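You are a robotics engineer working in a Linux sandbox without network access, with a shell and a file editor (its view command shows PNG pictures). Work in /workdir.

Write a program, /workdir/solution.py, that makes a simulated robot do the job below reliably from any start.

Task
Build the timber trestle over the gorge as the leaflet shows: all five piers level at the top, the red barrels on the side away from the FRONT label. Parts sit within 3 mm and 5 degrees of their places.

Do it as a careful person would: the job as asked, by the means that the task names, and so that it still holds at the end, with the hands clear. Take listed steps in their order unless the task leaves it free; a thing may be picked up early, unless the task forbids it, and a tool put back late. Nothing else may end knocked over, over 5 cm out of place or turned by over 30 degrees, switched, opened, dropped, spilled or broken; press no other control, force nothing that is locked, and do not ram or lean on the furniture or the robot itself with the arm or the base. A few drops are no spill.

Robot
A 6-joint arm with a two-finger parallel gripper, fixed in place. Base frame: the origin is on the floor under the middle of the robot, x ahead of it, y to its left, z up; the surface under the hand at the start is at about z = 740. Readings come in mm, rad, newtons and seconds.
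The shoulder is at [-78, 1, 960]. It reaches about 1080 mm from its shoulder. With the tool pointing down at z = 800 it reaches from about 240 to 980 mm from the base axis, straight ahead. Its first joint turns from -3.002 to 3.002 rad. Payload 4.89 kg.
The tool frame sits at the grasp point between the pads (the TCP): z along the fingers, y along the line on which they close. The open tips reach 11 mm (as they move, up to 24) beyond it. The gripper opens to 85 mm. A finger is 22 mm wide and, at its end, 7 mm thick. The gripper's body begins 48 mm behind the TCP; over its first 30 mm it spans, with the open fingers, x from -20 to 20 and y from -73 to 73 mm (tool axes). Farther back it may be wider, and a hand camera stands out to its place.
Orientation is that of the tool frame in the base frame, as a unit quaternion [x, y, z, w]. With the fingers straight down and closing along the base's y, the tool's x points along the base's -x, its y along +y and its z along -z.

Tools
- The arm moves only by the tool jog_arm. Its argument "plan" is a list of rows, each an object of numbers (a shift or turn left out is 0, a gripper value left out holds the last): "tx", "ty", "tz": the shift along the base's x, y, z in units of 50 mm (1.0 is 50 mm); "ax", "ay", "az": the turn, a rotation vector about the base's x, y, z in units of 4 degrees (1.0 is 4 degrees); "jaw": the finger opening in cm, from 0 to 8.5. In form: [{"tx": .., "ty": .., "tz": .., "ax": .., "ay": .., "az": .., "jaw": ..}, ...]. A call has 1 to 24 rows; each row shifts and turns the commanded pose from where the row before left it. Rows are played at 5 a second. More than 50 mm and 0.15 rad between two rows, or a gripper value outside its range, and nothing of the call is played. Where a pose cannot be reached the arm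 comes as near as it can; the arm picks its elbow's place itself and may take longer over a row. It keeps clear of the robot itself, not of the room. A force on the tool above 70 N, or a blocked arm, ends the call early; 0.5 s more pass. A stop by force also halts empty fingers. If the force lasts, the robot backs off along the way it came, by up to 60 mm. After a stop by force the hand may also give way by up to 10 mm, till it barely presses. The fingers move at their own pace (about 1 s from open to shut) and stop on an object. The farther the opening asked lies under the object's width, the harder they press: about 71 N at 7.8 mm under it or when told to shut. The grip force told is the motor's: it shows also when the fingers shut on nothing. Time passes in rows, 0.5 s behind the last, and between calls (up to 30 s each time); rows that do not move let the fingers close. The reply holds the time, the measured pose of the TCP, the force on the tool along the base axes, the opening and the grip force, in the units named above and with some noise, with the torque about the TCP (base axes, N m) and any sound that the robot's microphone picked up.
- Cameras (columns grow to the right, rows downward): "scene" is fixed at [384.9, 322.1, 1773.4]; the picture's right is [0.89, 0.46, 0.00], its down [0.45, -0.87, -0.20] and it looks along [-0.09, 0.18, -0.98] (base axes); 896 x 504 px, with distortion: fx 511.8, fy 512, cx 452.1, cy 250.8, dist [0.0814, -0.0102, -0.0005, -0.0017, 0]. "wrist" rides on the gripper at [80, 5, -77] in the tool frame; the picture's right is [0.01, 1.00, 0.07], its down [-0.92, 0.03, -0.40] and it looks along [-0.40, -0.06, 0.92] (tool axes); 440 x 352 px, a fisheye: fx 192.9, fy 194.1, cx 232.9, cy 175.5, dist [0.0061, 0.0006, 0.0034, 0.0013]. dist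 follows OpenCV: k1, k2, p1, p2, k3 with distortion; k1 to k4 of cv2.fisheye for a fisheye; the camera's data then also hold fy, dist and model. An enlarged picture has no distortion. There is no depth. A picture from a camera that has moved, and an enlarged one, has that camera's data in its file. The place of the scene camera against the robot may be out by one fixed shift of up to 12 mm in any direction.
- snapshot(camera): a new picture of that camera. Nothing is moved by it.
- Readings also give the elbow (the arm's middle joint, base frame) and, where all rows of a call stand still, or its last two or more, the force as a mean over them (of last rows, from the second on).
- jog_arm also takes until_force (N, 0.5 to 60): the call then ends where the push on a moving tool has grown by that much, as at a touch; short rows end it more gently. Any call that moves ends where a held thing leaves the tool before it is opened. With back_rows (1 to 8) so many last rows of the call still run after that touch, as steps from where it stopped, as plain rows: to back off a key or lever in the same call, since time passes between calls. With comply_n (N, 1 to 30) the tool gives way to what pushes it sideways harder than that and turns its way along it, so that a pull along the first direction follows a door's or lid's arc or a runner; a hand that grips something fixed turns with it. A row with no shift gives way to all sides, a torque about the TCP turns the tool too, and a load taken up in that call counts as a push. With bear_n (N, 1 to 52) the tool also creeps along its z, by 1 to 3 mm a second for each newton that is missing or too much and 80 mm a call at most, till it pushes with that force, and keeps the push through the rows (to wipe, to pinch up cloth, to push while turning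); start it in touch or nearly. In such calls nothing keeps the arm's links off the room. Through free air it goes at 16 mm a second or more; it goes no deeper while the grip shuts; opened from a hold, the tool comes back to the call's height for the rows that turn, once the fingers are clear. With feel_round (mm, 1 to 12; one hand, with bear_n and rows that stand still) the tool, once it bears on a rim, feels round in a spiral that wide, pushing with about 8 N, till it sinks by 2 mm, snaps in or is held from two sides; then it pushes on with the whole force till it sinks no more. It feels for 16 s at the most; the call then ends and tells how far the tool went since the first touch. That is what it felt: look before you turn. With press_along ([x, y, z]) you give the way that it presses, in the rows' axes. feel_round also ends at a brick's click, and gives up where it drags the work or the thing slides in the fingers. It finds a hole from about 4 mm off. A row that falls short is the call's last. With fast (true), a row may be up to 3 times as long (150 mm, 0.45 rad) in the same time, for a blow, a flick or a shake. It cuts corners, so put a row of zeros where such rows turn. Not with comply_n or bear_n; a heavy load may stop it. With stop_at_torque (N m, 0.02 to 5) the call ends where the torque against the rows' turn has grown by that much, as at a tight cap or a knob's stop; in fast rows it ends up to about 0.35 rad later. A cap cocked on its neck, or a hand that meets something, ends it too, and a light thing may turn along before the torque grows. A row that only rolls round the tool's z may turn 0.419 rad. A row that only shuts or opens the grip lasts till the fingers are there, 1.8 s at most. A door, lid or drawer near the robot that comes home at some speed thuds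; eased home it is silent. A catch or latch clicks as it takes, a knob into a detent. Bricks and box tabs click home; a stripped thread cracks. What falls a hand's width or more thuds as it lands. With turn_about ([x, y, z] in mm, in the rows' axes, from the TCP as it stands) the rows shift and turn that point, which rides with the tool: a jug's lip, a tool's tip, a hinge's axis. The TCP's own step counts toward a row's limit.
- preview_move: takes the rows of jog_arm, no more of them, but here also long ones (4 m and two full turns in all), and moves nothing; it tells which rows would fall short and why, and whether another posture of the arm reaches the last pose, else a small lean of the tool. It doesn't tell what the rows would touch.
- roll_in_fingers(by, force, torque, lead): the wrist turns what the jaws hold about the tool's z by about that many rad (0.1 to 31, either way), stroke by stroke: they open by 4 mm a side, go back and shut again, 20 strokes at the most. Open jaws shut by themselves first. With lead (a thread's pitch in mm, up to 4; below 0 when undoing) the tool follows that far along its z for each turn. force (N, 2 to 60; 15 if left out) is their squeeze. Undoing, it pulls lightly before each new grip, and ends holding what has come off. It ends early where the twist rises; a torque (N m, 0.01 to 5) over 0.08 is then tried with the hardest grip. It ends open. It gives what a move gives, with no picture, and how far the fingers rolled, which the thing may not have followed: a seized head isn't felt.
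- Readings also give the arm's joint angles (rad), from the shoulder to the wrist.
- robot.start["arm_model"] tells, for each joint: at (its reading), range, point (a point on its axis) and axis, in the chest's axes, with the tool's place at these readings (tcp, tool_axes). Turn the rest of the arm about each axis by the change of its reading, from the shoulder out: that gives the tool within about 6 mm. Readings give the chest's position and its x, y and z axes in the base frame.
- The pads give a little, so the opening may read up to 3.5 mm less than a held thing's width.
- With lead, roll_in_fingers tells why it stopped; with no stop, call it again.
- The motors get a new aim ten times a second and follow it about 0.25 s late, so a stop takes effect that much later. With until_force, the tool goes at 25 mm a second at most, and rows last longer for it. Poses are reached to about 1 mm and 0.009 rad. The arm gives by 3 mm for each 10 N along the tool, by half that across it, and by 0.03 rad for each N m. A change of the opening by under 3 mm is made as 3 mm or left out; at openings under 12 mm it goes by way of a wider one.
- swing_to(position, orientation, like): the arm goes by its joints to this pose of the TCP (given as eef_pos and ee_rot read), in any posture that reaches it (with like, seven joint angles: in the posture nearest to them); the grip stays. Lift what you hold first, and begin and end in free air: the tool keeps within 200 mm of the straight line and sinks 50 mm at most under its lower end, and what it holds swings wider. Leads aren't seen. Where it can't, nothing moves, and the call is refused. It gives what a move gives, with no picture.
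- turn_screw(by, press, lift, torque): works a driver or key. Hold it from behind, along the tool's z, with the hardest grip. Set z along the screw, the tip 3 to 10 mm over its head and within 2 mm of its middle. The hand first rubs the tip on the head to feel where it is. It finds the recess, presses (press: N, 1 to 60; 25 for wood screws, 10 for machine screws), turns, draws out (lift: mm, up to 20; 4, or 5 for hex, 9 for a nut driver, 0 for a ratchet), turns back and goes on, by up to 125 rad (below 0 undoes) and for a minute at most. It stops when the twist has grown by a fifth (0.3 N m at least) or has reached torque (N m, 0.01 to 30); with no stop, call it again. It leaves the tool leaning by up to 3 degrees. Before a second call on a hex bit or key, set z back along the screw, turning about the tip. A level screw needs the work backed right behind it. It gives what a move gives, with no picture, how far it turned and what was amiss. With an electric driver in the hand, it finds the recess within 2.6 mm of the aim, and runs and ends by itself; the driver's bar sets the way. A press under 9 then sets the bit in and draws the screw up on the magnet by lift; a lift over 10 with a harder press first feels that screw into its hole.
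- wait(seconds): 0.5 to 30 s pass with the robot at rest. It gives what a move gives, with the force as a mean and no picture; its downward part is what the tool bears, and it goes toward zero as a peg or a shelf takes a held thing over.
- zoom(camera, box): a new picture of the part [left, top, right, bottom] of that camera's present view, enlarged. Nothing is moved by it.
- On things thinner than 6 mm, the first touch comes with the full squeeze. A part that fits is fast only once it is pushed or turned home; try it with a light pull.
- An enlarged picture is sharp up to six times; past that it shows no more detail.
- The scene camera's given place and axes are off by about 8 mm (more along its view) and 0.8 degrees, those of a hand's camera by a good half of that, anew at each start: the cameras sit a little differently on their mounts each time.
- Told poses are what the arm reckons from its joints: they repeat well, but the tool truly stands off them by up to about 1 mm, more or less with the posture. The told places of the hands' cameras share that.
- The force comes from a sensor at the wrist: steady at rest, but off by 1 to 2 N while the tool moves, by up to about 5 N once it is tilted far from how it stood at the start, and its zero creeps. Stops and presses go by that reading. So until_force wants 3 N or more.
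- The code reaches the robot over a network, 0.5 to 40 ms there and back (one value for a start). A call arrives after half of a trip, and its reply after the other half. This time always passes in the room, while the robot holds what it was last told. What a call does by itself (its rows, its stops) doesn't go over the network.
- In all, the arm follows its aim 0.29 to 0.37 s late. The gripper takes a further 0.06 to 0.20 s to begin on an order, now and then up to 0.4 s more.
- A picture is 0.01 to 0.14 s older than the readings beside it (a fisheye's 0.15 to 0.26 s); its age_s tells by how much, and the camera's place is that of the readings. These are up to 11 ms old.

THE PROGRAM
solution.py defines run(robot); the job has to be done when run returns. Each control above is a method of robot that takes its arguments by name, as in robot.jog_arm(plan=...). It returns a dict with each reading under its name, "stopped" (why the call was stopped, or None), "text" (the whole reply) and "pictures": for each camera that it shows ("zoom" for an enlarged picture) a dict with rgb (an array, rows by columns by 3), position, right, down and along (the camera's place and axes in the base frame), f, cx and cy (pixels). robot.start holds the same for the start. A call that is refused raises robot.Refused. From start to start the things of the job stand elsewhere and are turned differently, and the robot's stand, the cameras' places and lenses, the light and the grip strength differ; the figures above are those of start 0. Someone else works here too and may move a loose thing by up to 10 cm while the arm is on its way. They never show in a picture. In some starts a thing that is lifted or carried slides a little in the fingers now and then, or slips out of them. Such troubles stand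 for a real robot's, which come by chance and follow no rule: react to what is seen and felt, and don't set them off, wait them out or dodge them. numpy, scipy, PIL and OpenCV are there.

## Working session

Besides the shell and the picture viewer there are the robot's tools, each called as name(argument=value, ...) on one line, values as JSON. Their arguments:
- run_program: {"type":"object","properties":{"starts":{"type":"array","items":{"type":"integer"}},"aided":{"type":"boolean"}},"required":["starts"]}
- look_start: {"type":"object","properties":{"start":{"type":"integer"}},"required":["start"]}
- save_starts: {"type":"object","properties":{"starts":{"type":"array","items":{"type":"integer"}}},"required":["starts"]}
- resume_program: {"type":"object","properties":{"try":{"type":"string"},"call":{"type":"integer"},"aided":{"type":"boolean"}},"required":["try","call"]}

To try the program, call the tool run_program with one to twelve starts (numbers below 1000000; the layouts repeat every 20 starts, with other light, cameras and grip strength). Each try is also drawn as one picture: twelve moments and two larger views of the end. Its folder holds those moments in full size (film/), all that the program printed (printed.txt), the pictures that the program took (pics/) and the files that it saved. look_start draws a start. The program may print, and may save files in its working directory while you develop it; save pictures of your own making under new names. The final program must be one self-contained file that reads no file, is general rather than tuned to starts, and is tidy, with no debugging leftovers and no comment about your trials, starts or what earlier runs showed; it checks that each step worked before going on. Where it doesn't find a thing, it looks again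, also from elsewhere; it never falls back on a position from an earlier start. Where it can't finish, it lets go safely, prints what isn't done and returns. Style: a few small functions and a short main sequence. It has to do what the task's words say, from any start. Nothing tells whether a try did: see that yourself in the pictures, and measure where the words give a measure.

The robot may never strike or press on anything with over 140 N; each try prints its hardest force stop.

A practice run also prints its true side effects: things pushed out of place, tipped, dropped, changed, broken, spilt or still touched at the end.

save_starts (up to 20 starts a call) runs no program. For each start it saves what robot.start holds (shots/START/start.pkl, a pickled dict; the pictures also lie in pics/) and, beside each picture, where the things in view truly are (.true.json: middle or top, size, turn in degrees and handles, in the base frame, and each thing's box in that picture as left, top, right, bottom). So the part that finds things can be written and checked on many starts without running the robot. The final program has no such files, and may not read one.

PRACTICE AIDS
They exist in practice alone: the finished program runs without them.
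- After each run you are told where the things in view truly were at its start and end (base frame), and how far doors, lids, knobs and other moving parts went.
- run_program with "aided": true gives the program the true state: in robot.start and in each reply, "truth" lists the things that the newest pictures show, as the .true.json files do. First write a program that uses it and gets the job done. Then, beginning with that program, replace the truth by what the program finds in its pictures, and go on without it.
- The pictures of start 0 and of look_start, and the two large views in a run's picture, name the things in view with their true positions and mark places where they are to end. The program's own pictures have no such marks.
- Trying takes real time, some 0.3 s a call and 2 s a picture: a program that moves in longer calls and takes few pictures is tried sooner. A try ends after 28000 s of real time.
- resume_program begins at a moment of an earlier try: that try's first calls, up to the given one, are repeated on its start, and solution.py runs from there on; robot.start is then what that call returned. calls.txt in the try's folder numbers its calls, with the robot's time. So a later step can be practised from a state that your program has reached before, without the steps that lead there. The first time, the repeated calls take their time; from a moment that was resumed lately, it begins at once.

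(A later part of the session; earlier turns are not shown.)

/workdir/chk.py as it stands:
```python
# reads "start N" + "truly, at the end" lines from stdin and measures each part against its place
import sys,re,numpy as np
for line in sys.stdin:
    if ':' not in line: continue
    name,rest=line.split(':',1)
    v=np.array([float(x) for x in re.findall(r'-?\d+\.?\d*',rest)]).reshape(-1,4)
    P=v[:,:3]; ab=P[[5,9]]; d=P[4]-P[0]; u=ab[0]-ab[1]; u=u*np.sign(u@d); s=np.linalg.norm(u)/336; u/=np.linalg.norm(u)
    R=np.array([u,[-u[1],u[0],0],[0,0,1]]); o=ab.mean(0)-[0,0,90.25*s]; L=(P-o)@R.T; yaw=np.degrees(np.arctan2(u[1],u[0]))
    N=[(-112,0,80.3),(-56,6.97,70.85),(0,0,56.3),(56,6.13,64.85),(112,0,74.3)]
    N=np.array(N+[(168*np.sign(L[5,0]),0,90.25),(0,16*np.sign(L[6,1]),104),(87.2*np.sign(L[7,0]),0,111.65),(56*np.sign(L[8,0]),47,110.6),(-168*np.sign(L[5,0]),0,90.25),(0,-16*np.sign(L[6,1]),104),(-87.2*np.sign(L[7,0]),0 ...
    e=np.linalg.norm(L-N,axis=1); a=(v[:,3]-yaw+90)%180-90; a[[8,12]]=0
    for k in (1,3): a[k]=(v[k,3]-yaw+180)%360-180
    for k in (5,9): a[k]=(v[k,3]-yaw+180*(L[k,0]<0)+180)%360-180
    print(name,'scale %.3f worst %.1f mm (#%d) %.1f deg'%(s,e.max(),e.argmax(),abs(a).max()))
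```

run_program(starts=[180,181,182,183,184,185,186,187,188,189])

```text
start 180: the program ran to its end; ended at 700 s after 544 calls; force stops 0; side effects: none; picture: runs/065_start180/film.png
truly, at the start (base frame, mm): shortest timber pier middle [480.0, 726.0, 770.0], turned -169.0 degrees; medium timber pier middle [-89.0, 619.0, 784.0], turned 11.0 degrees; tallest timber pier middle [-32.0, 624.0, 793.0], turned -169.0 degrees; tall timber pier middle [423.0, 721.0, 789.0], turned 11.0 degrees; short timber pier middle [-144.0, 601.0, 775.0], turned -169.0 degrees; stone abutment middle [69.0, 414.0, 768.0], turned -11.0 degrees; long stringer middle [219.0, 587.0, 754.0], turned -173.0 degrees; track deck middle [-55.0, 502.0, 755.0], turned 180.0 degrees; red water barrel middle [-67.0, 453.0, 758.0], turned -132.0 degrees; stone abutment middle [574.0, 558.0, 772.0], turned 150.0 degrees; long stringer middle [224.0, 532.0, 754.0], turned -169.0 degrees; track deck middle [254.0, 483.0, 755.0], turned 10.0 degrees; red water barrel middle [499.0, 586.0, 758.0], turned -139.0 degrees
truly, at the end (base frame, mm): shortest timber pier middle [92.0, 649.0, 825.0], turned -169.0 degrees; medium timber pier middle [142.0, 666.0, 816.0], turned 11.0 degrees; tallest timber pier middle [196.0, 670.0, 802.0], turned -168.0 degrees; tall timber pier middle [247.0, 686.0, 810.0], turned 12.0 degrees; short timber pier middle [300.0, 691.0, 819.0], turned -169.0 degrees; stone abutment middle [352.0, 701.0, 834.0], turned 11.0 degrees; long stringer middle [200.0, 655.0, 847.0], turned -169.0 degrees; track deck middle [277.0, 687.0, 855.0], turned 11.0 degrees; red water barrel middle [135.0, 703.0, 854.0], turned -130.0 degrees; stone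 abutment middle [39.0, 638.0, 834.0], turned -169.0 degrees; long stringer middle [194.0, 685.0, 847.0], turned -169.0 degrees; track deck middle [115.0, 653.0, 855.0], turned 11.0 degrees; red water barrel middle [239.0, 724.0, 854.0], turned -139.0 degrees
Next: the tallest pier
Next: the abutment
Next: the abutment
Next: the medium pier
Next: the tall pier
Next: the shortest pier
Next: the short pier
Next: the stringer
Next: the stringer
Next: the deck
Next: the deck
Next: the barrel
Next: the barrel
The trestle is built.

start 181: the program ran to its end; ended at 771 s after 629 calls; force stops 0; side effects: none; picture: runs/065_start181/film.png
truly, at the start (base frame, mm): shortest timber pier middle [651.0, 634.0, 763.0], turned 170.0 degrees; medium timber pier middle [60.0, 748.0, 778.0], turned -10.0 degrees; tallest timber pier middle [117.0, 731.0, 787.0], turned 170.0 degrees; tall timber pier middle [593.0, 651.0, 784.0], turned -10.0 degrees; short timber pier middle [0.0, 752.0, 769.0], turned 170.0 degrees; stone abutment middle [-61.0, 846.0, 745.0], turned 165.0 degrees; long stringer middle [135.0, 487.0, 739.0], turned 170.0 degrees; track deck middle [33.0, 644.0, 748.0], turned 155.0 degrees; red water barrel middle [18.0, 571.0, 751.0], turned 105.0 degrees; stone abutment middle [613.0, 428.0, 765.0], turned -109.0 degrees; long stringer middle [325.0, 553.0, 747.0], turned -12.0 degrees; track deck middle [624.0, 541.0, 748.0], turned 18.0 degrees; red water barrel middle [604.0, 482.0, 751.0], turned 147.0 degrees
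truly, at the end (base frame, mm): shortest timber pier middle [246.0, 707.0, 821.0], turned 169.0 degrees; medium timber pier middle [302.0, 705.0, 811.0], turned -10.0 degrees; tallest timber pier middle [355.0, 688.0, 797.0], turned 170.0 degrees; tall timber pier middle [410.0, 684.0, 806.0], turned -10.0 degrees; short timber pier middle [463.0, 668.0, 815.0], turned 170.0 degrees; stone abutment middle [518.0, 658.0, 830.0], turned -10.0 degrees; long stringer middle [358.0, 703.0, 844.0], turned 170.0 degrees; track deck middle [438.0, 672.0, 852.0], turned -10.0 degrees; red water barrel middle [309.0, 744.0, 850.0], turned 95.0 degrees; stone abutment middle [191.0, 717.0, 830.0], turned 170.0 degrees; long stringer middle [352.0, 672.0, 844.0], turned -10.0 degrees; track deck middle [270.0, 703.0, 852.0], turned -10.0 degrees; red water barrel middle [417.0, 723.0, 850.0], turned 147.0 degrees
Next: the tallest pier
Next: the abutment
Next: the abutment
Next: the abutment
Next: the medium pier
Next: the tall pier
Next: the shortest pier
Next: the short pier
Next: the stringer
Next: the stringer
Next: the deck
Next: the deck
Next: the barrel
Next: the barrel
The trestle is built.

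start 182: the program ran to its end; ended at 924 s after 762 calls; force stops 0; side effects: none; picture: runs/065_start182/film.png
truly, at the start (base frame, mm): shortest timber pier middle [683.0, 524.0, 768.0], turned 166.0 degrees; medium timber pier middle [118.0, 671.0, 783.0], turned -14.0 degrees; tallest timber pier middle [172.0, 651.0, 791.0], turned 166.0 degrees; tall timber pier middle [629.0, 544.0, 788.0], turned -14.0 degrees; short timber pier middle [61.0, 679.0, 774.0], turned 166.0 degrees; stone abutment middle [63.0, 470.0, 770.0], turned -169.0 degrees; long stringer middle [258.0, 425.0, 753.0], turned 174.0 degrees; track deck middle [98.0, 558.0, 754.0], turned 149.0 degrees; red water barrel middle [51.0, 515.0, 756.0], turned -97.0 degrees; stone abutment middle [606.0, 309.0, 767.0], turned 21.0 degrees; long stringer middle [354.0, 459.0, 753.0], turned 164.0 degrees; track deck middle [661.0, 423.0, 754.0], turned 156.0 degrees; red water barrel middle [712.0, 496.0, 756.0], turned 92.0 degrees; trestle kit board middle [386.0, 539.0, 747.0], turned -14.0 degrees
truly, at the end (base frame, mm): shortest timber pier middle [296.0, 621.0, 824.0], turned 166.0 degrees; medium timber pier middle [350.0, 614.0, 815.0], turned -14.0 degrees; tallest timber pier middle [400.0, 595.0, 801.0], turned 166.0 degrees; tall timber pier middle [454.0, 588.0, 809.0], turned -14.0 degrees; short timber pier middle [504.0, 569.0, 818.0], turned 166.0 degrees; stone abutment middle [244.0, 634.0, 834.0], turned 166.0 degrees; long stringer middle [404.0, 610.0, 847.0], turned 166.0 degrees; track deck middle [319.0, 615.0, 854.0], turned -14.0 degrees; red water barrel middle [359.0, 652.0, 853.0], turned -96.0 degrees; stone abutment middle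 [556.0, 556.0, 834.0], turned -14.0 degrees; long stringer middle [397.0, 580.0, 847.0], turned 166.0 degrees; track deck middle [481.0, 575.0, 854.0], turned 166.0 degrees; red water barrel middle [463.0, 626.0, 853.0], turned 151.0 degrees
Next: the tallest pier
Next: the abutment
Next: the abutment
Next: the medium pier
Next: the tall pier
Next: the shortest pier
Next: the short pier
Trouble: stopped in row 12: the held thing left the tool; the commanded pose is now the measured one
Next: the short pier
Next: the stringer
Next: the stringer
Next: the deck
Trouble: the fingers did not shut on it
Next: the deck
Next: the deck
Next: the barrel
Next: the barrel
Trouble: it has slid off the pads
Next: the barrel
The trestle is built.

start 183: the program ran to its end; ended at 709 s after 570 calls; force stops 0; side effects: none; picture: runs/065_start183/film.png
truly, at the start (base frame, mm): shortest timber pier middle [537.0, 728.0, 765.0], turned -178.0 degrees; medium timber pier middle [-64.0, 714.0, 780.0], turned 2.0 degrees; tallest timber pier middle [-4.0, 709.0, 789.0], turned -178.0 degrees; tall timber pier middle [478.0, 732.0, 786.0], turned 2.0 degrees; short timber pier middle [-122.0, 705.0, 771.0], turned -178.0 degrees; stone abutment middle [199.0, 535.0, 767.0], turned 71.0 degrees; long stringer middle [235.0, 604.0, 749.0], turned -175.0 degrees; track deck middle [-163.0, 536.0, 748.0], turned 76.0 degrees; red water barrel middle [-78.0, 546.0, 753.0], turned 125.0 degrees; stone abutment middle [416.0, 531.0, 767.0], turned 66.0 degrees; long stringer middle [242.0, 572.0, 749.0], turned -178.0 degrees; track deck middle [616.0, 679.0, 750.0], turned 57.0 degrees; red water barrel middle [500.0, 643.0, 753.0], turned -70.0 degrees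; trestle kit board middle [239.0, 659.0, 743.0], turned 2.0 degrees; plaster gorge middle [237.0, 718.0, 779.0], turned 2.0 degrees
truly, at the end (base frame, mm): shortest timber pier middle [126.0, 714.0, 822.0], turned -178.0 degrees; medium timber pier middle [181.0, 723.0, 813.0], turned 2.0 degrees; tallest timber pier middle [237.0, 718.0, 799.0], turned -178.0 degrees; tall timber pier middle [292.0, 726.0, 807.0], turned 2.0 degrees; short timber pier middle [347.0, 722.0, 816.0], turned -178.0 degrees; stone abutment middle [71.0, 712.0, 832.0], turned -178.0 degrees; long stringer middle [237.0, 703.0, 846.0], turned -178.0 degrees; track deck middle [322.0, 721.0, 853.0], turned 2.0 degrees; red water barrel middle [180.0, 763.0, 852.0], turned 124.0 degrees; stone abutment middle [402.0, 724.0, 832.0], turned 2.0 degrees; long stringer middle [237.0, 734.0, 846.0], turned 2.0 degrees; track deck middle [151.0, 715.0, 853.0], turned 2.0 degrees; red water barrel middle [290.0, 767.0, 852.0], turned -69.0 degrees
Next: the tallest pier
Next: the abutment
Next: the abutment
Next: the medium pier
Next: the tall pier
Next: the tall pier
Next: the shortest pier
Next: the short pier
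Next: the stringer
Next: the stringer
Next: the deck
Next: the deck
Next: the barrel
Next: the barrel
The trestle is built.

start 184: the program ran to its end; ended at 1230 s after 1168 calls; force stops 0; side effects: none; picture: runs/065_start184/film.png
truly, at the start (base frame, mm): shortest timber pier middle [666.0, 599.0, 775.0], turned 173.0 degrees; medium timber pier middle [93.0, 677.0, 789.0], turned -7.0 degrees; tallest timber pier middle [149.0, 663.0, 798.0], turned 173.0 degrees; tall timber pier middle [610.0, 611.0, 795.0], turned -7.0 degrees; short timber pier middle [36.0, 677.0, 781.0], turned 173.0 degrees; stone abutment middle [44.0, 477.0, 777.0], turned -94.0 degrees; long stringer middle [458.0, 538.0, 760.0], turned 0.0 degrees; track deck middle [97.0, 559.0, 761.0], turned -27.0 degrees; red water barrel middle [46.0, 501.0, 763.0], turned -104.0 degrees; stone abutment middle [764.0, 498.0, 774.0], turned -135.0 degrees; long stringer middle [573.0, 394.0, 758.0], turned 2.0 degrees; track deck middle [769.0, 580.0, 759.0], turned 0.0 degrees; red water barrel middle [651.0, 461.0, 763.0], turned -134.0 degrees; trestle kit board middle [372.0, 578.0, 754.0], turned -7.0 degrees
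truly, at the end (base frame, mm): shortest timber pier middle [274.0, 648.0, 830.0], turned 173.0 degrees; medium timber pier middle [327.0, 648.0, 822.0], turned -7.0 degrees; tallest timber pier middle [379.0, 635.0, 808.0], turned 173.0 degrees; tall timber pier middle [432.0, 634.0, 816.0], turned -7.0 degrees; short timber pier middle [485.0, 621.0, 825.0], turned 173.0 degrees; stone abutment middle [221.0, 655.0, 840.0], turned 173.0 degrees; long stringer middle [378.0, 619.0, 853.0], turned 173.0 degrees; track deck middle [298.0, 645.0, 860.0], turned 173.0 degrees; red water barrel middle [437.0, 673.0, 859.0], turned 128.0 degrees; stone abutment middle [538.0, 615.0, 840.0], turned -7.0 degrees; long stringer middle [382.0, 649.0, 853.0], turned -7.0 degrees; track deck middle [461.0, 624.0, 860.0], turned -7.0 degrees; red water barrel middle [332.0, 685.0, 859.0], turned -133.0 degrees
Next: the tallest pier
Next: the abutment
Next: the abutment
Next: the medium pier
Next: the tall pier
Next: the shortest pier
Next: the short pier
Next: the stringer
Next: the stringer
Next: the deck
Next: the deck
Next: the barrel
Trouble: stopped in row 19: the held thing left the tool; the commanded pose is now the measured one
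Next: the barrel
Next: the barrel
Next: the barrel
Trouble: it was not found
Next: the barrel
Trouble: it was not found
Next: the barrel
Trouble: it was not found
Next: the barrel
Trouble: it was not found
Next: the barrel
Trouble: it was not found
Next: the barrel
Trouble: it was not found
Next: the barrel
Trouble: it was not found
Next: the barrel
Trouble: stopped in row 13: the held thing left the tool; the commanded pose is now the measured one
Next: the barrel
Next: the barrel
The trestle is built.

start 185: the program ran to its end; ended at 785 s after 644 calls; force stops 0; side effects: none; picture: runs/065_start185/film.png
truly, at the start (base frame, mm): shortest timber pier middle [668.0, 482.0, 777.0], turned 172.0 degrees; medium timber pier middle [87.0, 573.0, 791.0], turned -8.0 degrees; tallest timber pier middle [143.0, 558.0, 800.0], turned 172.0 degrees; tall timber pier middle [612.0, 496.0, 797.0], turned -8.0 degrees; short timber pier middle [29.0, 575.0, 783.0], turned 172.0 degrees; stone abutment middle [-16.0, 412.0, 779.0], turned -43.0 degrees; long stringer middle [596.0, 268.0, 752.0], turned -7.0 degrees; track deck middle [82.0, 471.0, 762.0], turned 172.0 degrees; red water barrel middle [36.0, 423.0, 765.0], turned -32.0 degrees; stone abutment middle [768.0, 373.0, 770.0], turned 178.0 degrees; long stringer middle [352.0, 379.0, 761.0], turned -7.0 degrees; track deck middle [627.0, 377.0, 762.0], turned 171.0 degrees; red water barrel middle [671.0, 321.0, 765.0], turned 117.0 degrees; plaster gorge middle [377.0, 524.0, 790.0], turned -8.0 degrees; trestle kit board middle [369.0, 467.0, 755.0], turned -8.0 degrees; trestle leaflet middle [443.0, 752.0, 879.0], turned -10.0 degrees
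truly, at the end (base frame, mm): shortest timber pier middle [270.0, 540.0, 833.0], turned 172.0 degrees; medium timber pier middle [325.0, 539.0, 824.0], turned -8.0 degrees; tallest timber pier middle [377.0, 524.0, 810.0], turned 172.0 degrees; tall timber pier middle [432.0, 522.0, 818.0], turned -8.0 degrees; short timber pier middle [484.0, 508.0, 827.0], turned 172.0 degrees; stone abutment middle [217.0, 548.0, 842.0], turned 172.0 degrees; long stringer middle [376.0, 509.0, 856.0], turned -8.0 degrees; track deck middle [461.0, 512.0, 863.0], turned 172.0 degrees; red water barrel middle [330.0, 578.0, 862.0], turned -31.0 degrees; stone abutment middle [538.0, 501.0, 842.0], turned -8.0 degrees; long stringer middle [380.0, 540.0, 856.0], turned -8.0 degrees; track deck middle [294.0, 537.0, 863.0], turned 172.0 degrees; red water barrel middle [437.0, 561.0, 862.0], turned 118.0 degrees
Next: the tallest pier
Next: the abutment
Next: the abutment
Trouble: it is not where it was
Next: the abutment
Next: the medium pier
Next: the tall pier
Next: the shortest pier
Next: the short pier
Next: the stringer
Next: the stringer
Next: the deck
Next: the deck
Next: the barrel
Next: the barrel
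The trestle is built.

start 186: the program ran to its end; ended at 727 s after 582 calls; force stops 0; side effects: none; picture: runs/065_start186/film.png
truly, at the start (base frame, mm): shortest timber pier middle [392.0, 883.0, 772.0], turned -165.0 degrees; medium timber pier middle [-185.0, 736.0, 787.0], turned 15.0 degrees; tallest timber pier middle [-127.0, 744.0, 796.0], turned -165.0 degrees; tall timber pier middle [334.0, 873.0, 792.0], turned 15.0 degrees; short timber pier middle [-240.0, 714.0, 778.0], turned -165.0 degrees; stone abutment middle [-282.0, 674.0, 765.0], turned 8.0 degrees; long stringer middle [164.0, 624.0, 756.0], turned -162.0 degrees; track deck middle [-161.0, 632.0, 757.0], turned -159.0 degrees; red water barrel middle [-148.0, 584.0, 760.0], turned 106.0 degrees; stone abutment middle [417.0, 780.0, 774.0], turned 118.0 degrees; long stringer middle [185.0, 692.0, 756.0], turned -172.0 degrees; track deck middle [541.0, 755.0, 753.0], turned -62.0 degrees; red water barrel middle [467.0, 724.0, 760.0], turned 18.0 degrees; trestle kit board middle [119.0, 749.0, 750.0], turned 15.0 degrees; plaster gorge middle [104.0, 806.0, 786.0], turned 15.0 degrees
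truly, at the end (base frame, mm): shortest timber pier middle [-1.0, 778.0, 829.0], turned -165.0 degrees; medium timber pier middle [50.0, 799.0, 820.0], turned 15.0 degrees; tallest timber pier middle [104.0, 806.0, 805.0], turned -165.0 degrees; tall timber pier middle [155.0, 826.0, 814.0], turned 15.0 degrees; short timber pier middle [210.0, 834.0, 823.0], turned -165.0 degrees; stone abutment middle [263.0, 848.0, 839.0], turned 15.0 degrees; long stringer middle [100.0, 822.0, 852.0], turned -165.0 degrees; track deck middle [22.0, 784.0, 860.0], turned -165.0 degrees; red water barrel middle [39.0, 837.0, 858.0], turned 106.0 degrees; stone abutment middle [-55.0, 764.0, 839.0], turned -165.0 degrees; long stringer middle [108.0, 791.0, 852.0], turned -165.0 degrees; track deck middle [186.0, 828.0, 860.0], turned -165.0 degrees; red water barrel middle [145.0, 865.0, 858.0], turned 17.0 degrees
Next: the tallest pier
Next: the abutment
Next: the abutment
Next: the medium pier
Next: the tall pier
Next: the shortest pier
Next: the short pier
Next: the stringer
Next: the stringer
Next: the deck
Next: the deck
Next: the barrel
Next: the barrel
The trestle is built.

start 187: the program ran to its end; ended at 860 s after 677 calls; force stops 0; side effects: none; picture: runs/065_start187/film.png
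truly, at the start (base frame, mm): shortest timber pier middle [779.0, 580.0, 779.0], turned 167.0 degrees; medium timber pier middle [229.0, 712.0, 792.0], turned -13.0 degrees; tallest timber pier middle [282.0, 693.0, 801.0], turned 167.0 degrees; tall timber pier middle [726.0, 598.0, 798.0], turned -13.0 degrees; short timber pier middle [173.0, 718.0, 784.0], turned 167.0 degrees; stone abutment middle [190.0, 493.0, 778.0], turned 127.0 degrees; long stringer middle [495.0, 549.0, 764.0], turned -14.0 degrees; track deck middle [206.0, 605.0, 764.0], turned 153.0 degrees; red water barrel middle [159.0, 556.0, 767.0], turned 170.0 degrees; stone abutment middle [619.0, 441.0, 780.0], turned 65.0 degrees; long stringer middle [469.0, 504.0, 764.0], turned 174.0 degrees; track deck middle [853.0, 610.0, 764.0], turned -105.0 degrees; red water barrel middle [757.0, 407.0, 767.0], turned 161.0 degrees
truly, at the end (base frame, mm): shortest timber pier middle [402.0, 665.0, 832.0], turned 167.0 degrees; medium timber pier middle [454.0, 660.0, 824.0], turned -13.0 degrees; tallest timber pier middle [503.0, 643.0, 810.0], turned 167.0 degrees; tall timber pier middle [555.0, 637.0, 818.0], turned -13.0 degrees; short timber pier middle [605.0, 620.0, 827.0], turned 167.0 degrees; stone abutment middle [656.0, 608.0, 842.0], turned -13.0 degrees; long stringer middle [501.0, 628.0, 854.0], turned 167.0 degrees; track deck middle [426.0, 661.0, 862.0], turned -13.0 degrees; red water barrel middle [463.0, 697.0, 860.0], turned 172.0 degrees; stone abutment middle [351.0, 677.0, 842.0], turned 167.0 degrees; long stringer middle [508.0, 657.0, 854.0], turned 167.0 degrees; track deck middle [582.0, 625.0, 862.0], turned 167.0 degrees; red water barrel middle [564.0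, 674.0, 860.0], turned 155.0 degrees
Next: the tallest pier
Next: the abutment
Next: the abutment
Next: the medium pier
Next: the tall pier
Next: the shortest pier
Next: the short pier
Next: the stringer
Next: the stringer
Next: the deck
Next: the deck
Next: the barrel
Next: the barrel
Next: the barrel
Trouble: it has slid off the pads
Next: the barrel
The trestle is built.

start 188: the program ran to its end; ended at 791 s after 629 calls; force stops 0; side effects: none; picture: runs/065_start188/film.png
truly, at the start (base frame, mm): shortest timber pier middle [592.0, 608.0, 773.0], turned 173.0 degrees; medium timber pier middle [11.0, 683.0, 787.0], turned -7.0 degrees; tallest timber pier middle [67.0, 670.0, 796.0], turned 173.0 degrees; tall timber pier middle [535.0, 620.0, 793.0], turned -7.0 degrees; short timber pier middle [-47.0, 683.0, 779.0], turned 173.0 degrees; stone abutment middle [58.0, 507.0, 775.0], turned -44.0 degrees; long stringer middle [270.0, 553.0, 757.0], turned 168.0 degrees; track deck middle [-94.0, 760.0, 750.0], turned 85.0 degrees; red water barrel middle [-28.0, 541.0, 761.0], turned 63.0 degrees; stone abutment middle [655.0, 449.0, 775.0], turned -52.0 degrees; long stringer middle [295.0, 485.0, 757.0], turned -18.0 degrees; track deck middle [677.0, 599.0, 758.0], turned -121.0 degrees; red water barrel middle [587.0, 488.0, 761.0], turned -177.0 degrees; plaster gorge middle [301.0, 642.0, 786.0], turned -7.0 degrees; trestle kit board middle [294.0, 585.0, 751.0], turned -7.0 degrees
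truly, at the end (base frame, mm): shortest timber pier middle [194.0, 655.0, 828.0], turned 173.0 degrees; medium timber pier middle [248.0, 656.0, 820.0], turned -7.0 degrees; tallest timber pier middle [301.0, 642.0, 805.0], turned 173.0 degrees; tall timber pier middle [355.0, 642.0, 814.0], turned -7.0 degrees; short timber pier middle [407.0, 630.0, 823.0], turned 173.0 degrees; stone abutment middle [140.0, 661.0, 838.0], turned 173.0 degrees; long stringer middle [298.0, 627.0, 851.0], turned 173.0 degrees; track deck middle [384.0, 632.0, 859.0], turned -7.0 degrees; red water barrel middle [253.0, 694.0, 858.0], turned 65.0 degrees; stone abutment middle [461.0, 623.0, 838.0], turned -7.0 degrees; long stringer middle [302.0, 658.0, 851.0], turned -7.0 degrees; track deck middle [217.0, 652.0, 859.0], turned 173.0 degrees; red water barrel middle [359.0, 681.0, 858.0], turned -178.0 degrees
Next: the tallest pier
Next: the abutment
Next: the abutment
Next: the medium pier
Next: the tall pier
Next: the shortest pier
Trouble: it is not where it was
Next: the shortest pier
Next: the short pier
Next: the stringer
Next: the stringer
Next: the deck
Next: the deck
Next: the barrel
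Next: the barrel
The trestle is built.

start 189: the program ran to its end; ended at 814 s after 639 calls; force stops 0; side effects: none; picture: runs/065_start189/film.png
truly, at the start (base frame, mm): shortest timber pier middle [471.0, 613.0, 769.0], turned -175.0 degrees; medium timber pier middle [-95.0, 570.0, 782.0], turned 5.0 degrees; tallest timber pier middle [-39.0, 568.0, 791.0], turned -175.0 degrees; tall timber pier middle [414.0, 614.0, 788.0], turned 5.0 degrees; short timber pier middle [-150.0, 558.0, 774.0], turned -175.0 degrees; stone abutment middle [-137.0, 339.0, 767.0], turned -177.0 degrees; long stringer middle [195.0, 484.0, 754.0], turned 3.0 degrees; track deck middle [-81.0, 465.0, 754.0], turned -169.0 degrees; red water barrel middle [-128.0, 405.0, 757.0], turned 129.0 degrees; stone abutment middle [506.0, 396.0, 767.0], turned 134.0 degrees; long stringer middle [162.0, 392.0, 754.0], turned 4.0 degrees; track deck middle [479.0, 520.0, 754.0], turned -179.0 degrees; red water barrel middle [502.0, 467.0, 757.0], turned 1.0 degrees; plaster gorge middle [188.0, 588.0, 782.0], turned 5.0 degrees; trestle kit board middle [193.0, 533.0, 747.0], turned 5.0 degrees; trestle leaflet middle [184.0, 847.0, 872.0], turned 14.0 degrees
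truly, at the end (base frame, mm): shortest timber pier middle [84.0, 579.0, 823.0], turned -175.0 degrees; medium timber pier middle [136.0, 590.0, 814.0], turned 5.0 degrees; tallest timber pier middle [188.0, 588.0, 800.0], turned -175.0 degrees; tall timber pier middle [240.0, 598.0, 808.0], turned 5.0 degrees; short timber pier middle [292.0, 597.0, 817.0], turned -175.0 degrees; stone abutment middle [344.0, 602.0, 832.0], turned 5.0 degrees; long stringer middle [190.0, 574.0, 845.0], turned 5.0 degrees; track deck middle [108.0, 582.0, 852.0], turned -175.0 degrees; red water barrel middle [132.0, 628.0, 851.0], turned 131.0 degrees; stone abutment middle [33.0, 575.0, 832.0], turned -175.0 degrees; long stringer middle [188.0, 603.0, 845.0], turned 5.0 degrees; track deck middle [269.0, 596.0, 852.0], turned -175.0 degrees; red water barrel middle [236.0, 636.0, 851.0], turned -1.0 degrees
Next: the tallest pier
Next: the abutment
Next: the abutment
Next: the medium pier
Next: the tall pier
Next: the shortest pier
Next: the short pier
Next: the stringer
Next: the stringer
Trouble: the fingers did not shut on it
Next: the stringer
Next: the deck
Next: the deck
Next: the barrel
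Next: the barrel
The trestle is built.
```

```bash
cd /workdir && python3 chk.py <<'E'
180: 92 649 825 -169 142 666 816 11 196 670 802 -168 247 686 810 12 300 691 819 -169 352 701 834 11 200 655 847 -169 277 687 855 11 135 703 854 0 39 638 834 -169 194 685 847 -169 115 653 855 11 239 724 854 0
181: 246 707 821 169 302 705 811 -10 355 688 797 170 410 684 806 -10 463 668 815 170 518 658 830 -10 358 703 844 170 438 672 852 -10 309 744 850 0 191 717 830 170 352 672 844 -10 270 703 852 -10 417 723 850 0
182: 296 621 824 166 350 614 815 -14 400 595 801 166 454 588 809 -14 504 569 818 166 244 634 834 166 404 610 847 166 319 615 854 -14 359 652 853 0 556 556 834 -14 397 580 847 166 481 575 854 166 463 626 853 0
183: 126 714 822 -178 181 723 813 2 237 718 799 -178 292 726 807 2 347 722 816 -178 71 712 832 -178 237 703 846 -178 322 721 853 2 180 763 852 0 402 724 832 2 237 734 846 2 151 715 853 2 290 767 852 0
184: 274 648 830 173 327 648 822 -7 379 635 808 173 432 634 816 -7 485 621 825 173 221 655 840 173 378 619 853 173 298 645 860 173 437 673 859 0 538 615 840 -7 382 649 853 -7 461 624 860 -7 332 685 859 0
185: 270 540 833 172 325 539 824 -8 377 524 810 172 432 522 818 -8 484 508 827 172 217 548 842 172 376 509 856 -8 461 512 863 172 330 578 862 0 538 501 842 -8 380 540 856 -8 294 537 863 172 437 561 862 0
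186: -1 778 829 -165 50 799 820 15 104 806 805 -165 155 826 814 15 210 834 823 -165 263 848 839 15 100 822 852 -165 22 784 860 -165 39 837 858 0 -55 764 839 -165 108 791 852 -165 186 828 860 -165 145 865 858 0
187: 402 665 832 167 454 660 824 -13 503 643 810 167 555 637 818 -13 605 620 827 167 656 608 842 -13 501 628 854 167 426 661 862 -13 463 697 860 0 351 677 842 167 508 657 854 167 582 625 862 167 564 674 860 0
188: 194 655 828 173 248 656 820 -7 301 642 805 173 355 642 814 -7 407 630 823 173 140 661 838 173 298 627 851 173 384 632 859 -7 253 694 858 0 461 623 838 -7 302 658 851 -7 217 652 859 173 359 681 858 0
189: 84 579 823 -175 136 590 814 5 188 588 800 -175 240 598 808 5 292 597 817 -175 344 602 832 5 190 574 845 5 108 582 852 -175 132 628 851 0 33 575 832 -175 188 603 845 5 269 596 852 -175 236 636 851 0
E
cmp solution.py runs/065_start184/solution.py && echo same
```

```text
180 scale 0.950 worst 1.6 mm (#10) 0.6 deg
181 scale 0.989 worst 1.6 mm (#7) 0.8 deg
182 scale 0.957 worst 0.9 mm (#3) 0.0 deg
183 scale 0.986 worst 1.2 mm (#10) 0.1 deg
184 scale 0.951 worst 1.2 mm (#10) 0.2 deg
185 scale 0.966 worst 1.1 mm (#6) 0.3 deg
186 scale 0.979 worst 1.1 mm (#8) 0.2 deg
187 scale 0.931 worst 1.8 mm (#7) 0.3 deg
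188 scale 0.962 worst 1.2 mm (#1) 0.2 deg
189 scale 0.929 worst 1.0 mm (#8) 0.0 deg
same
```

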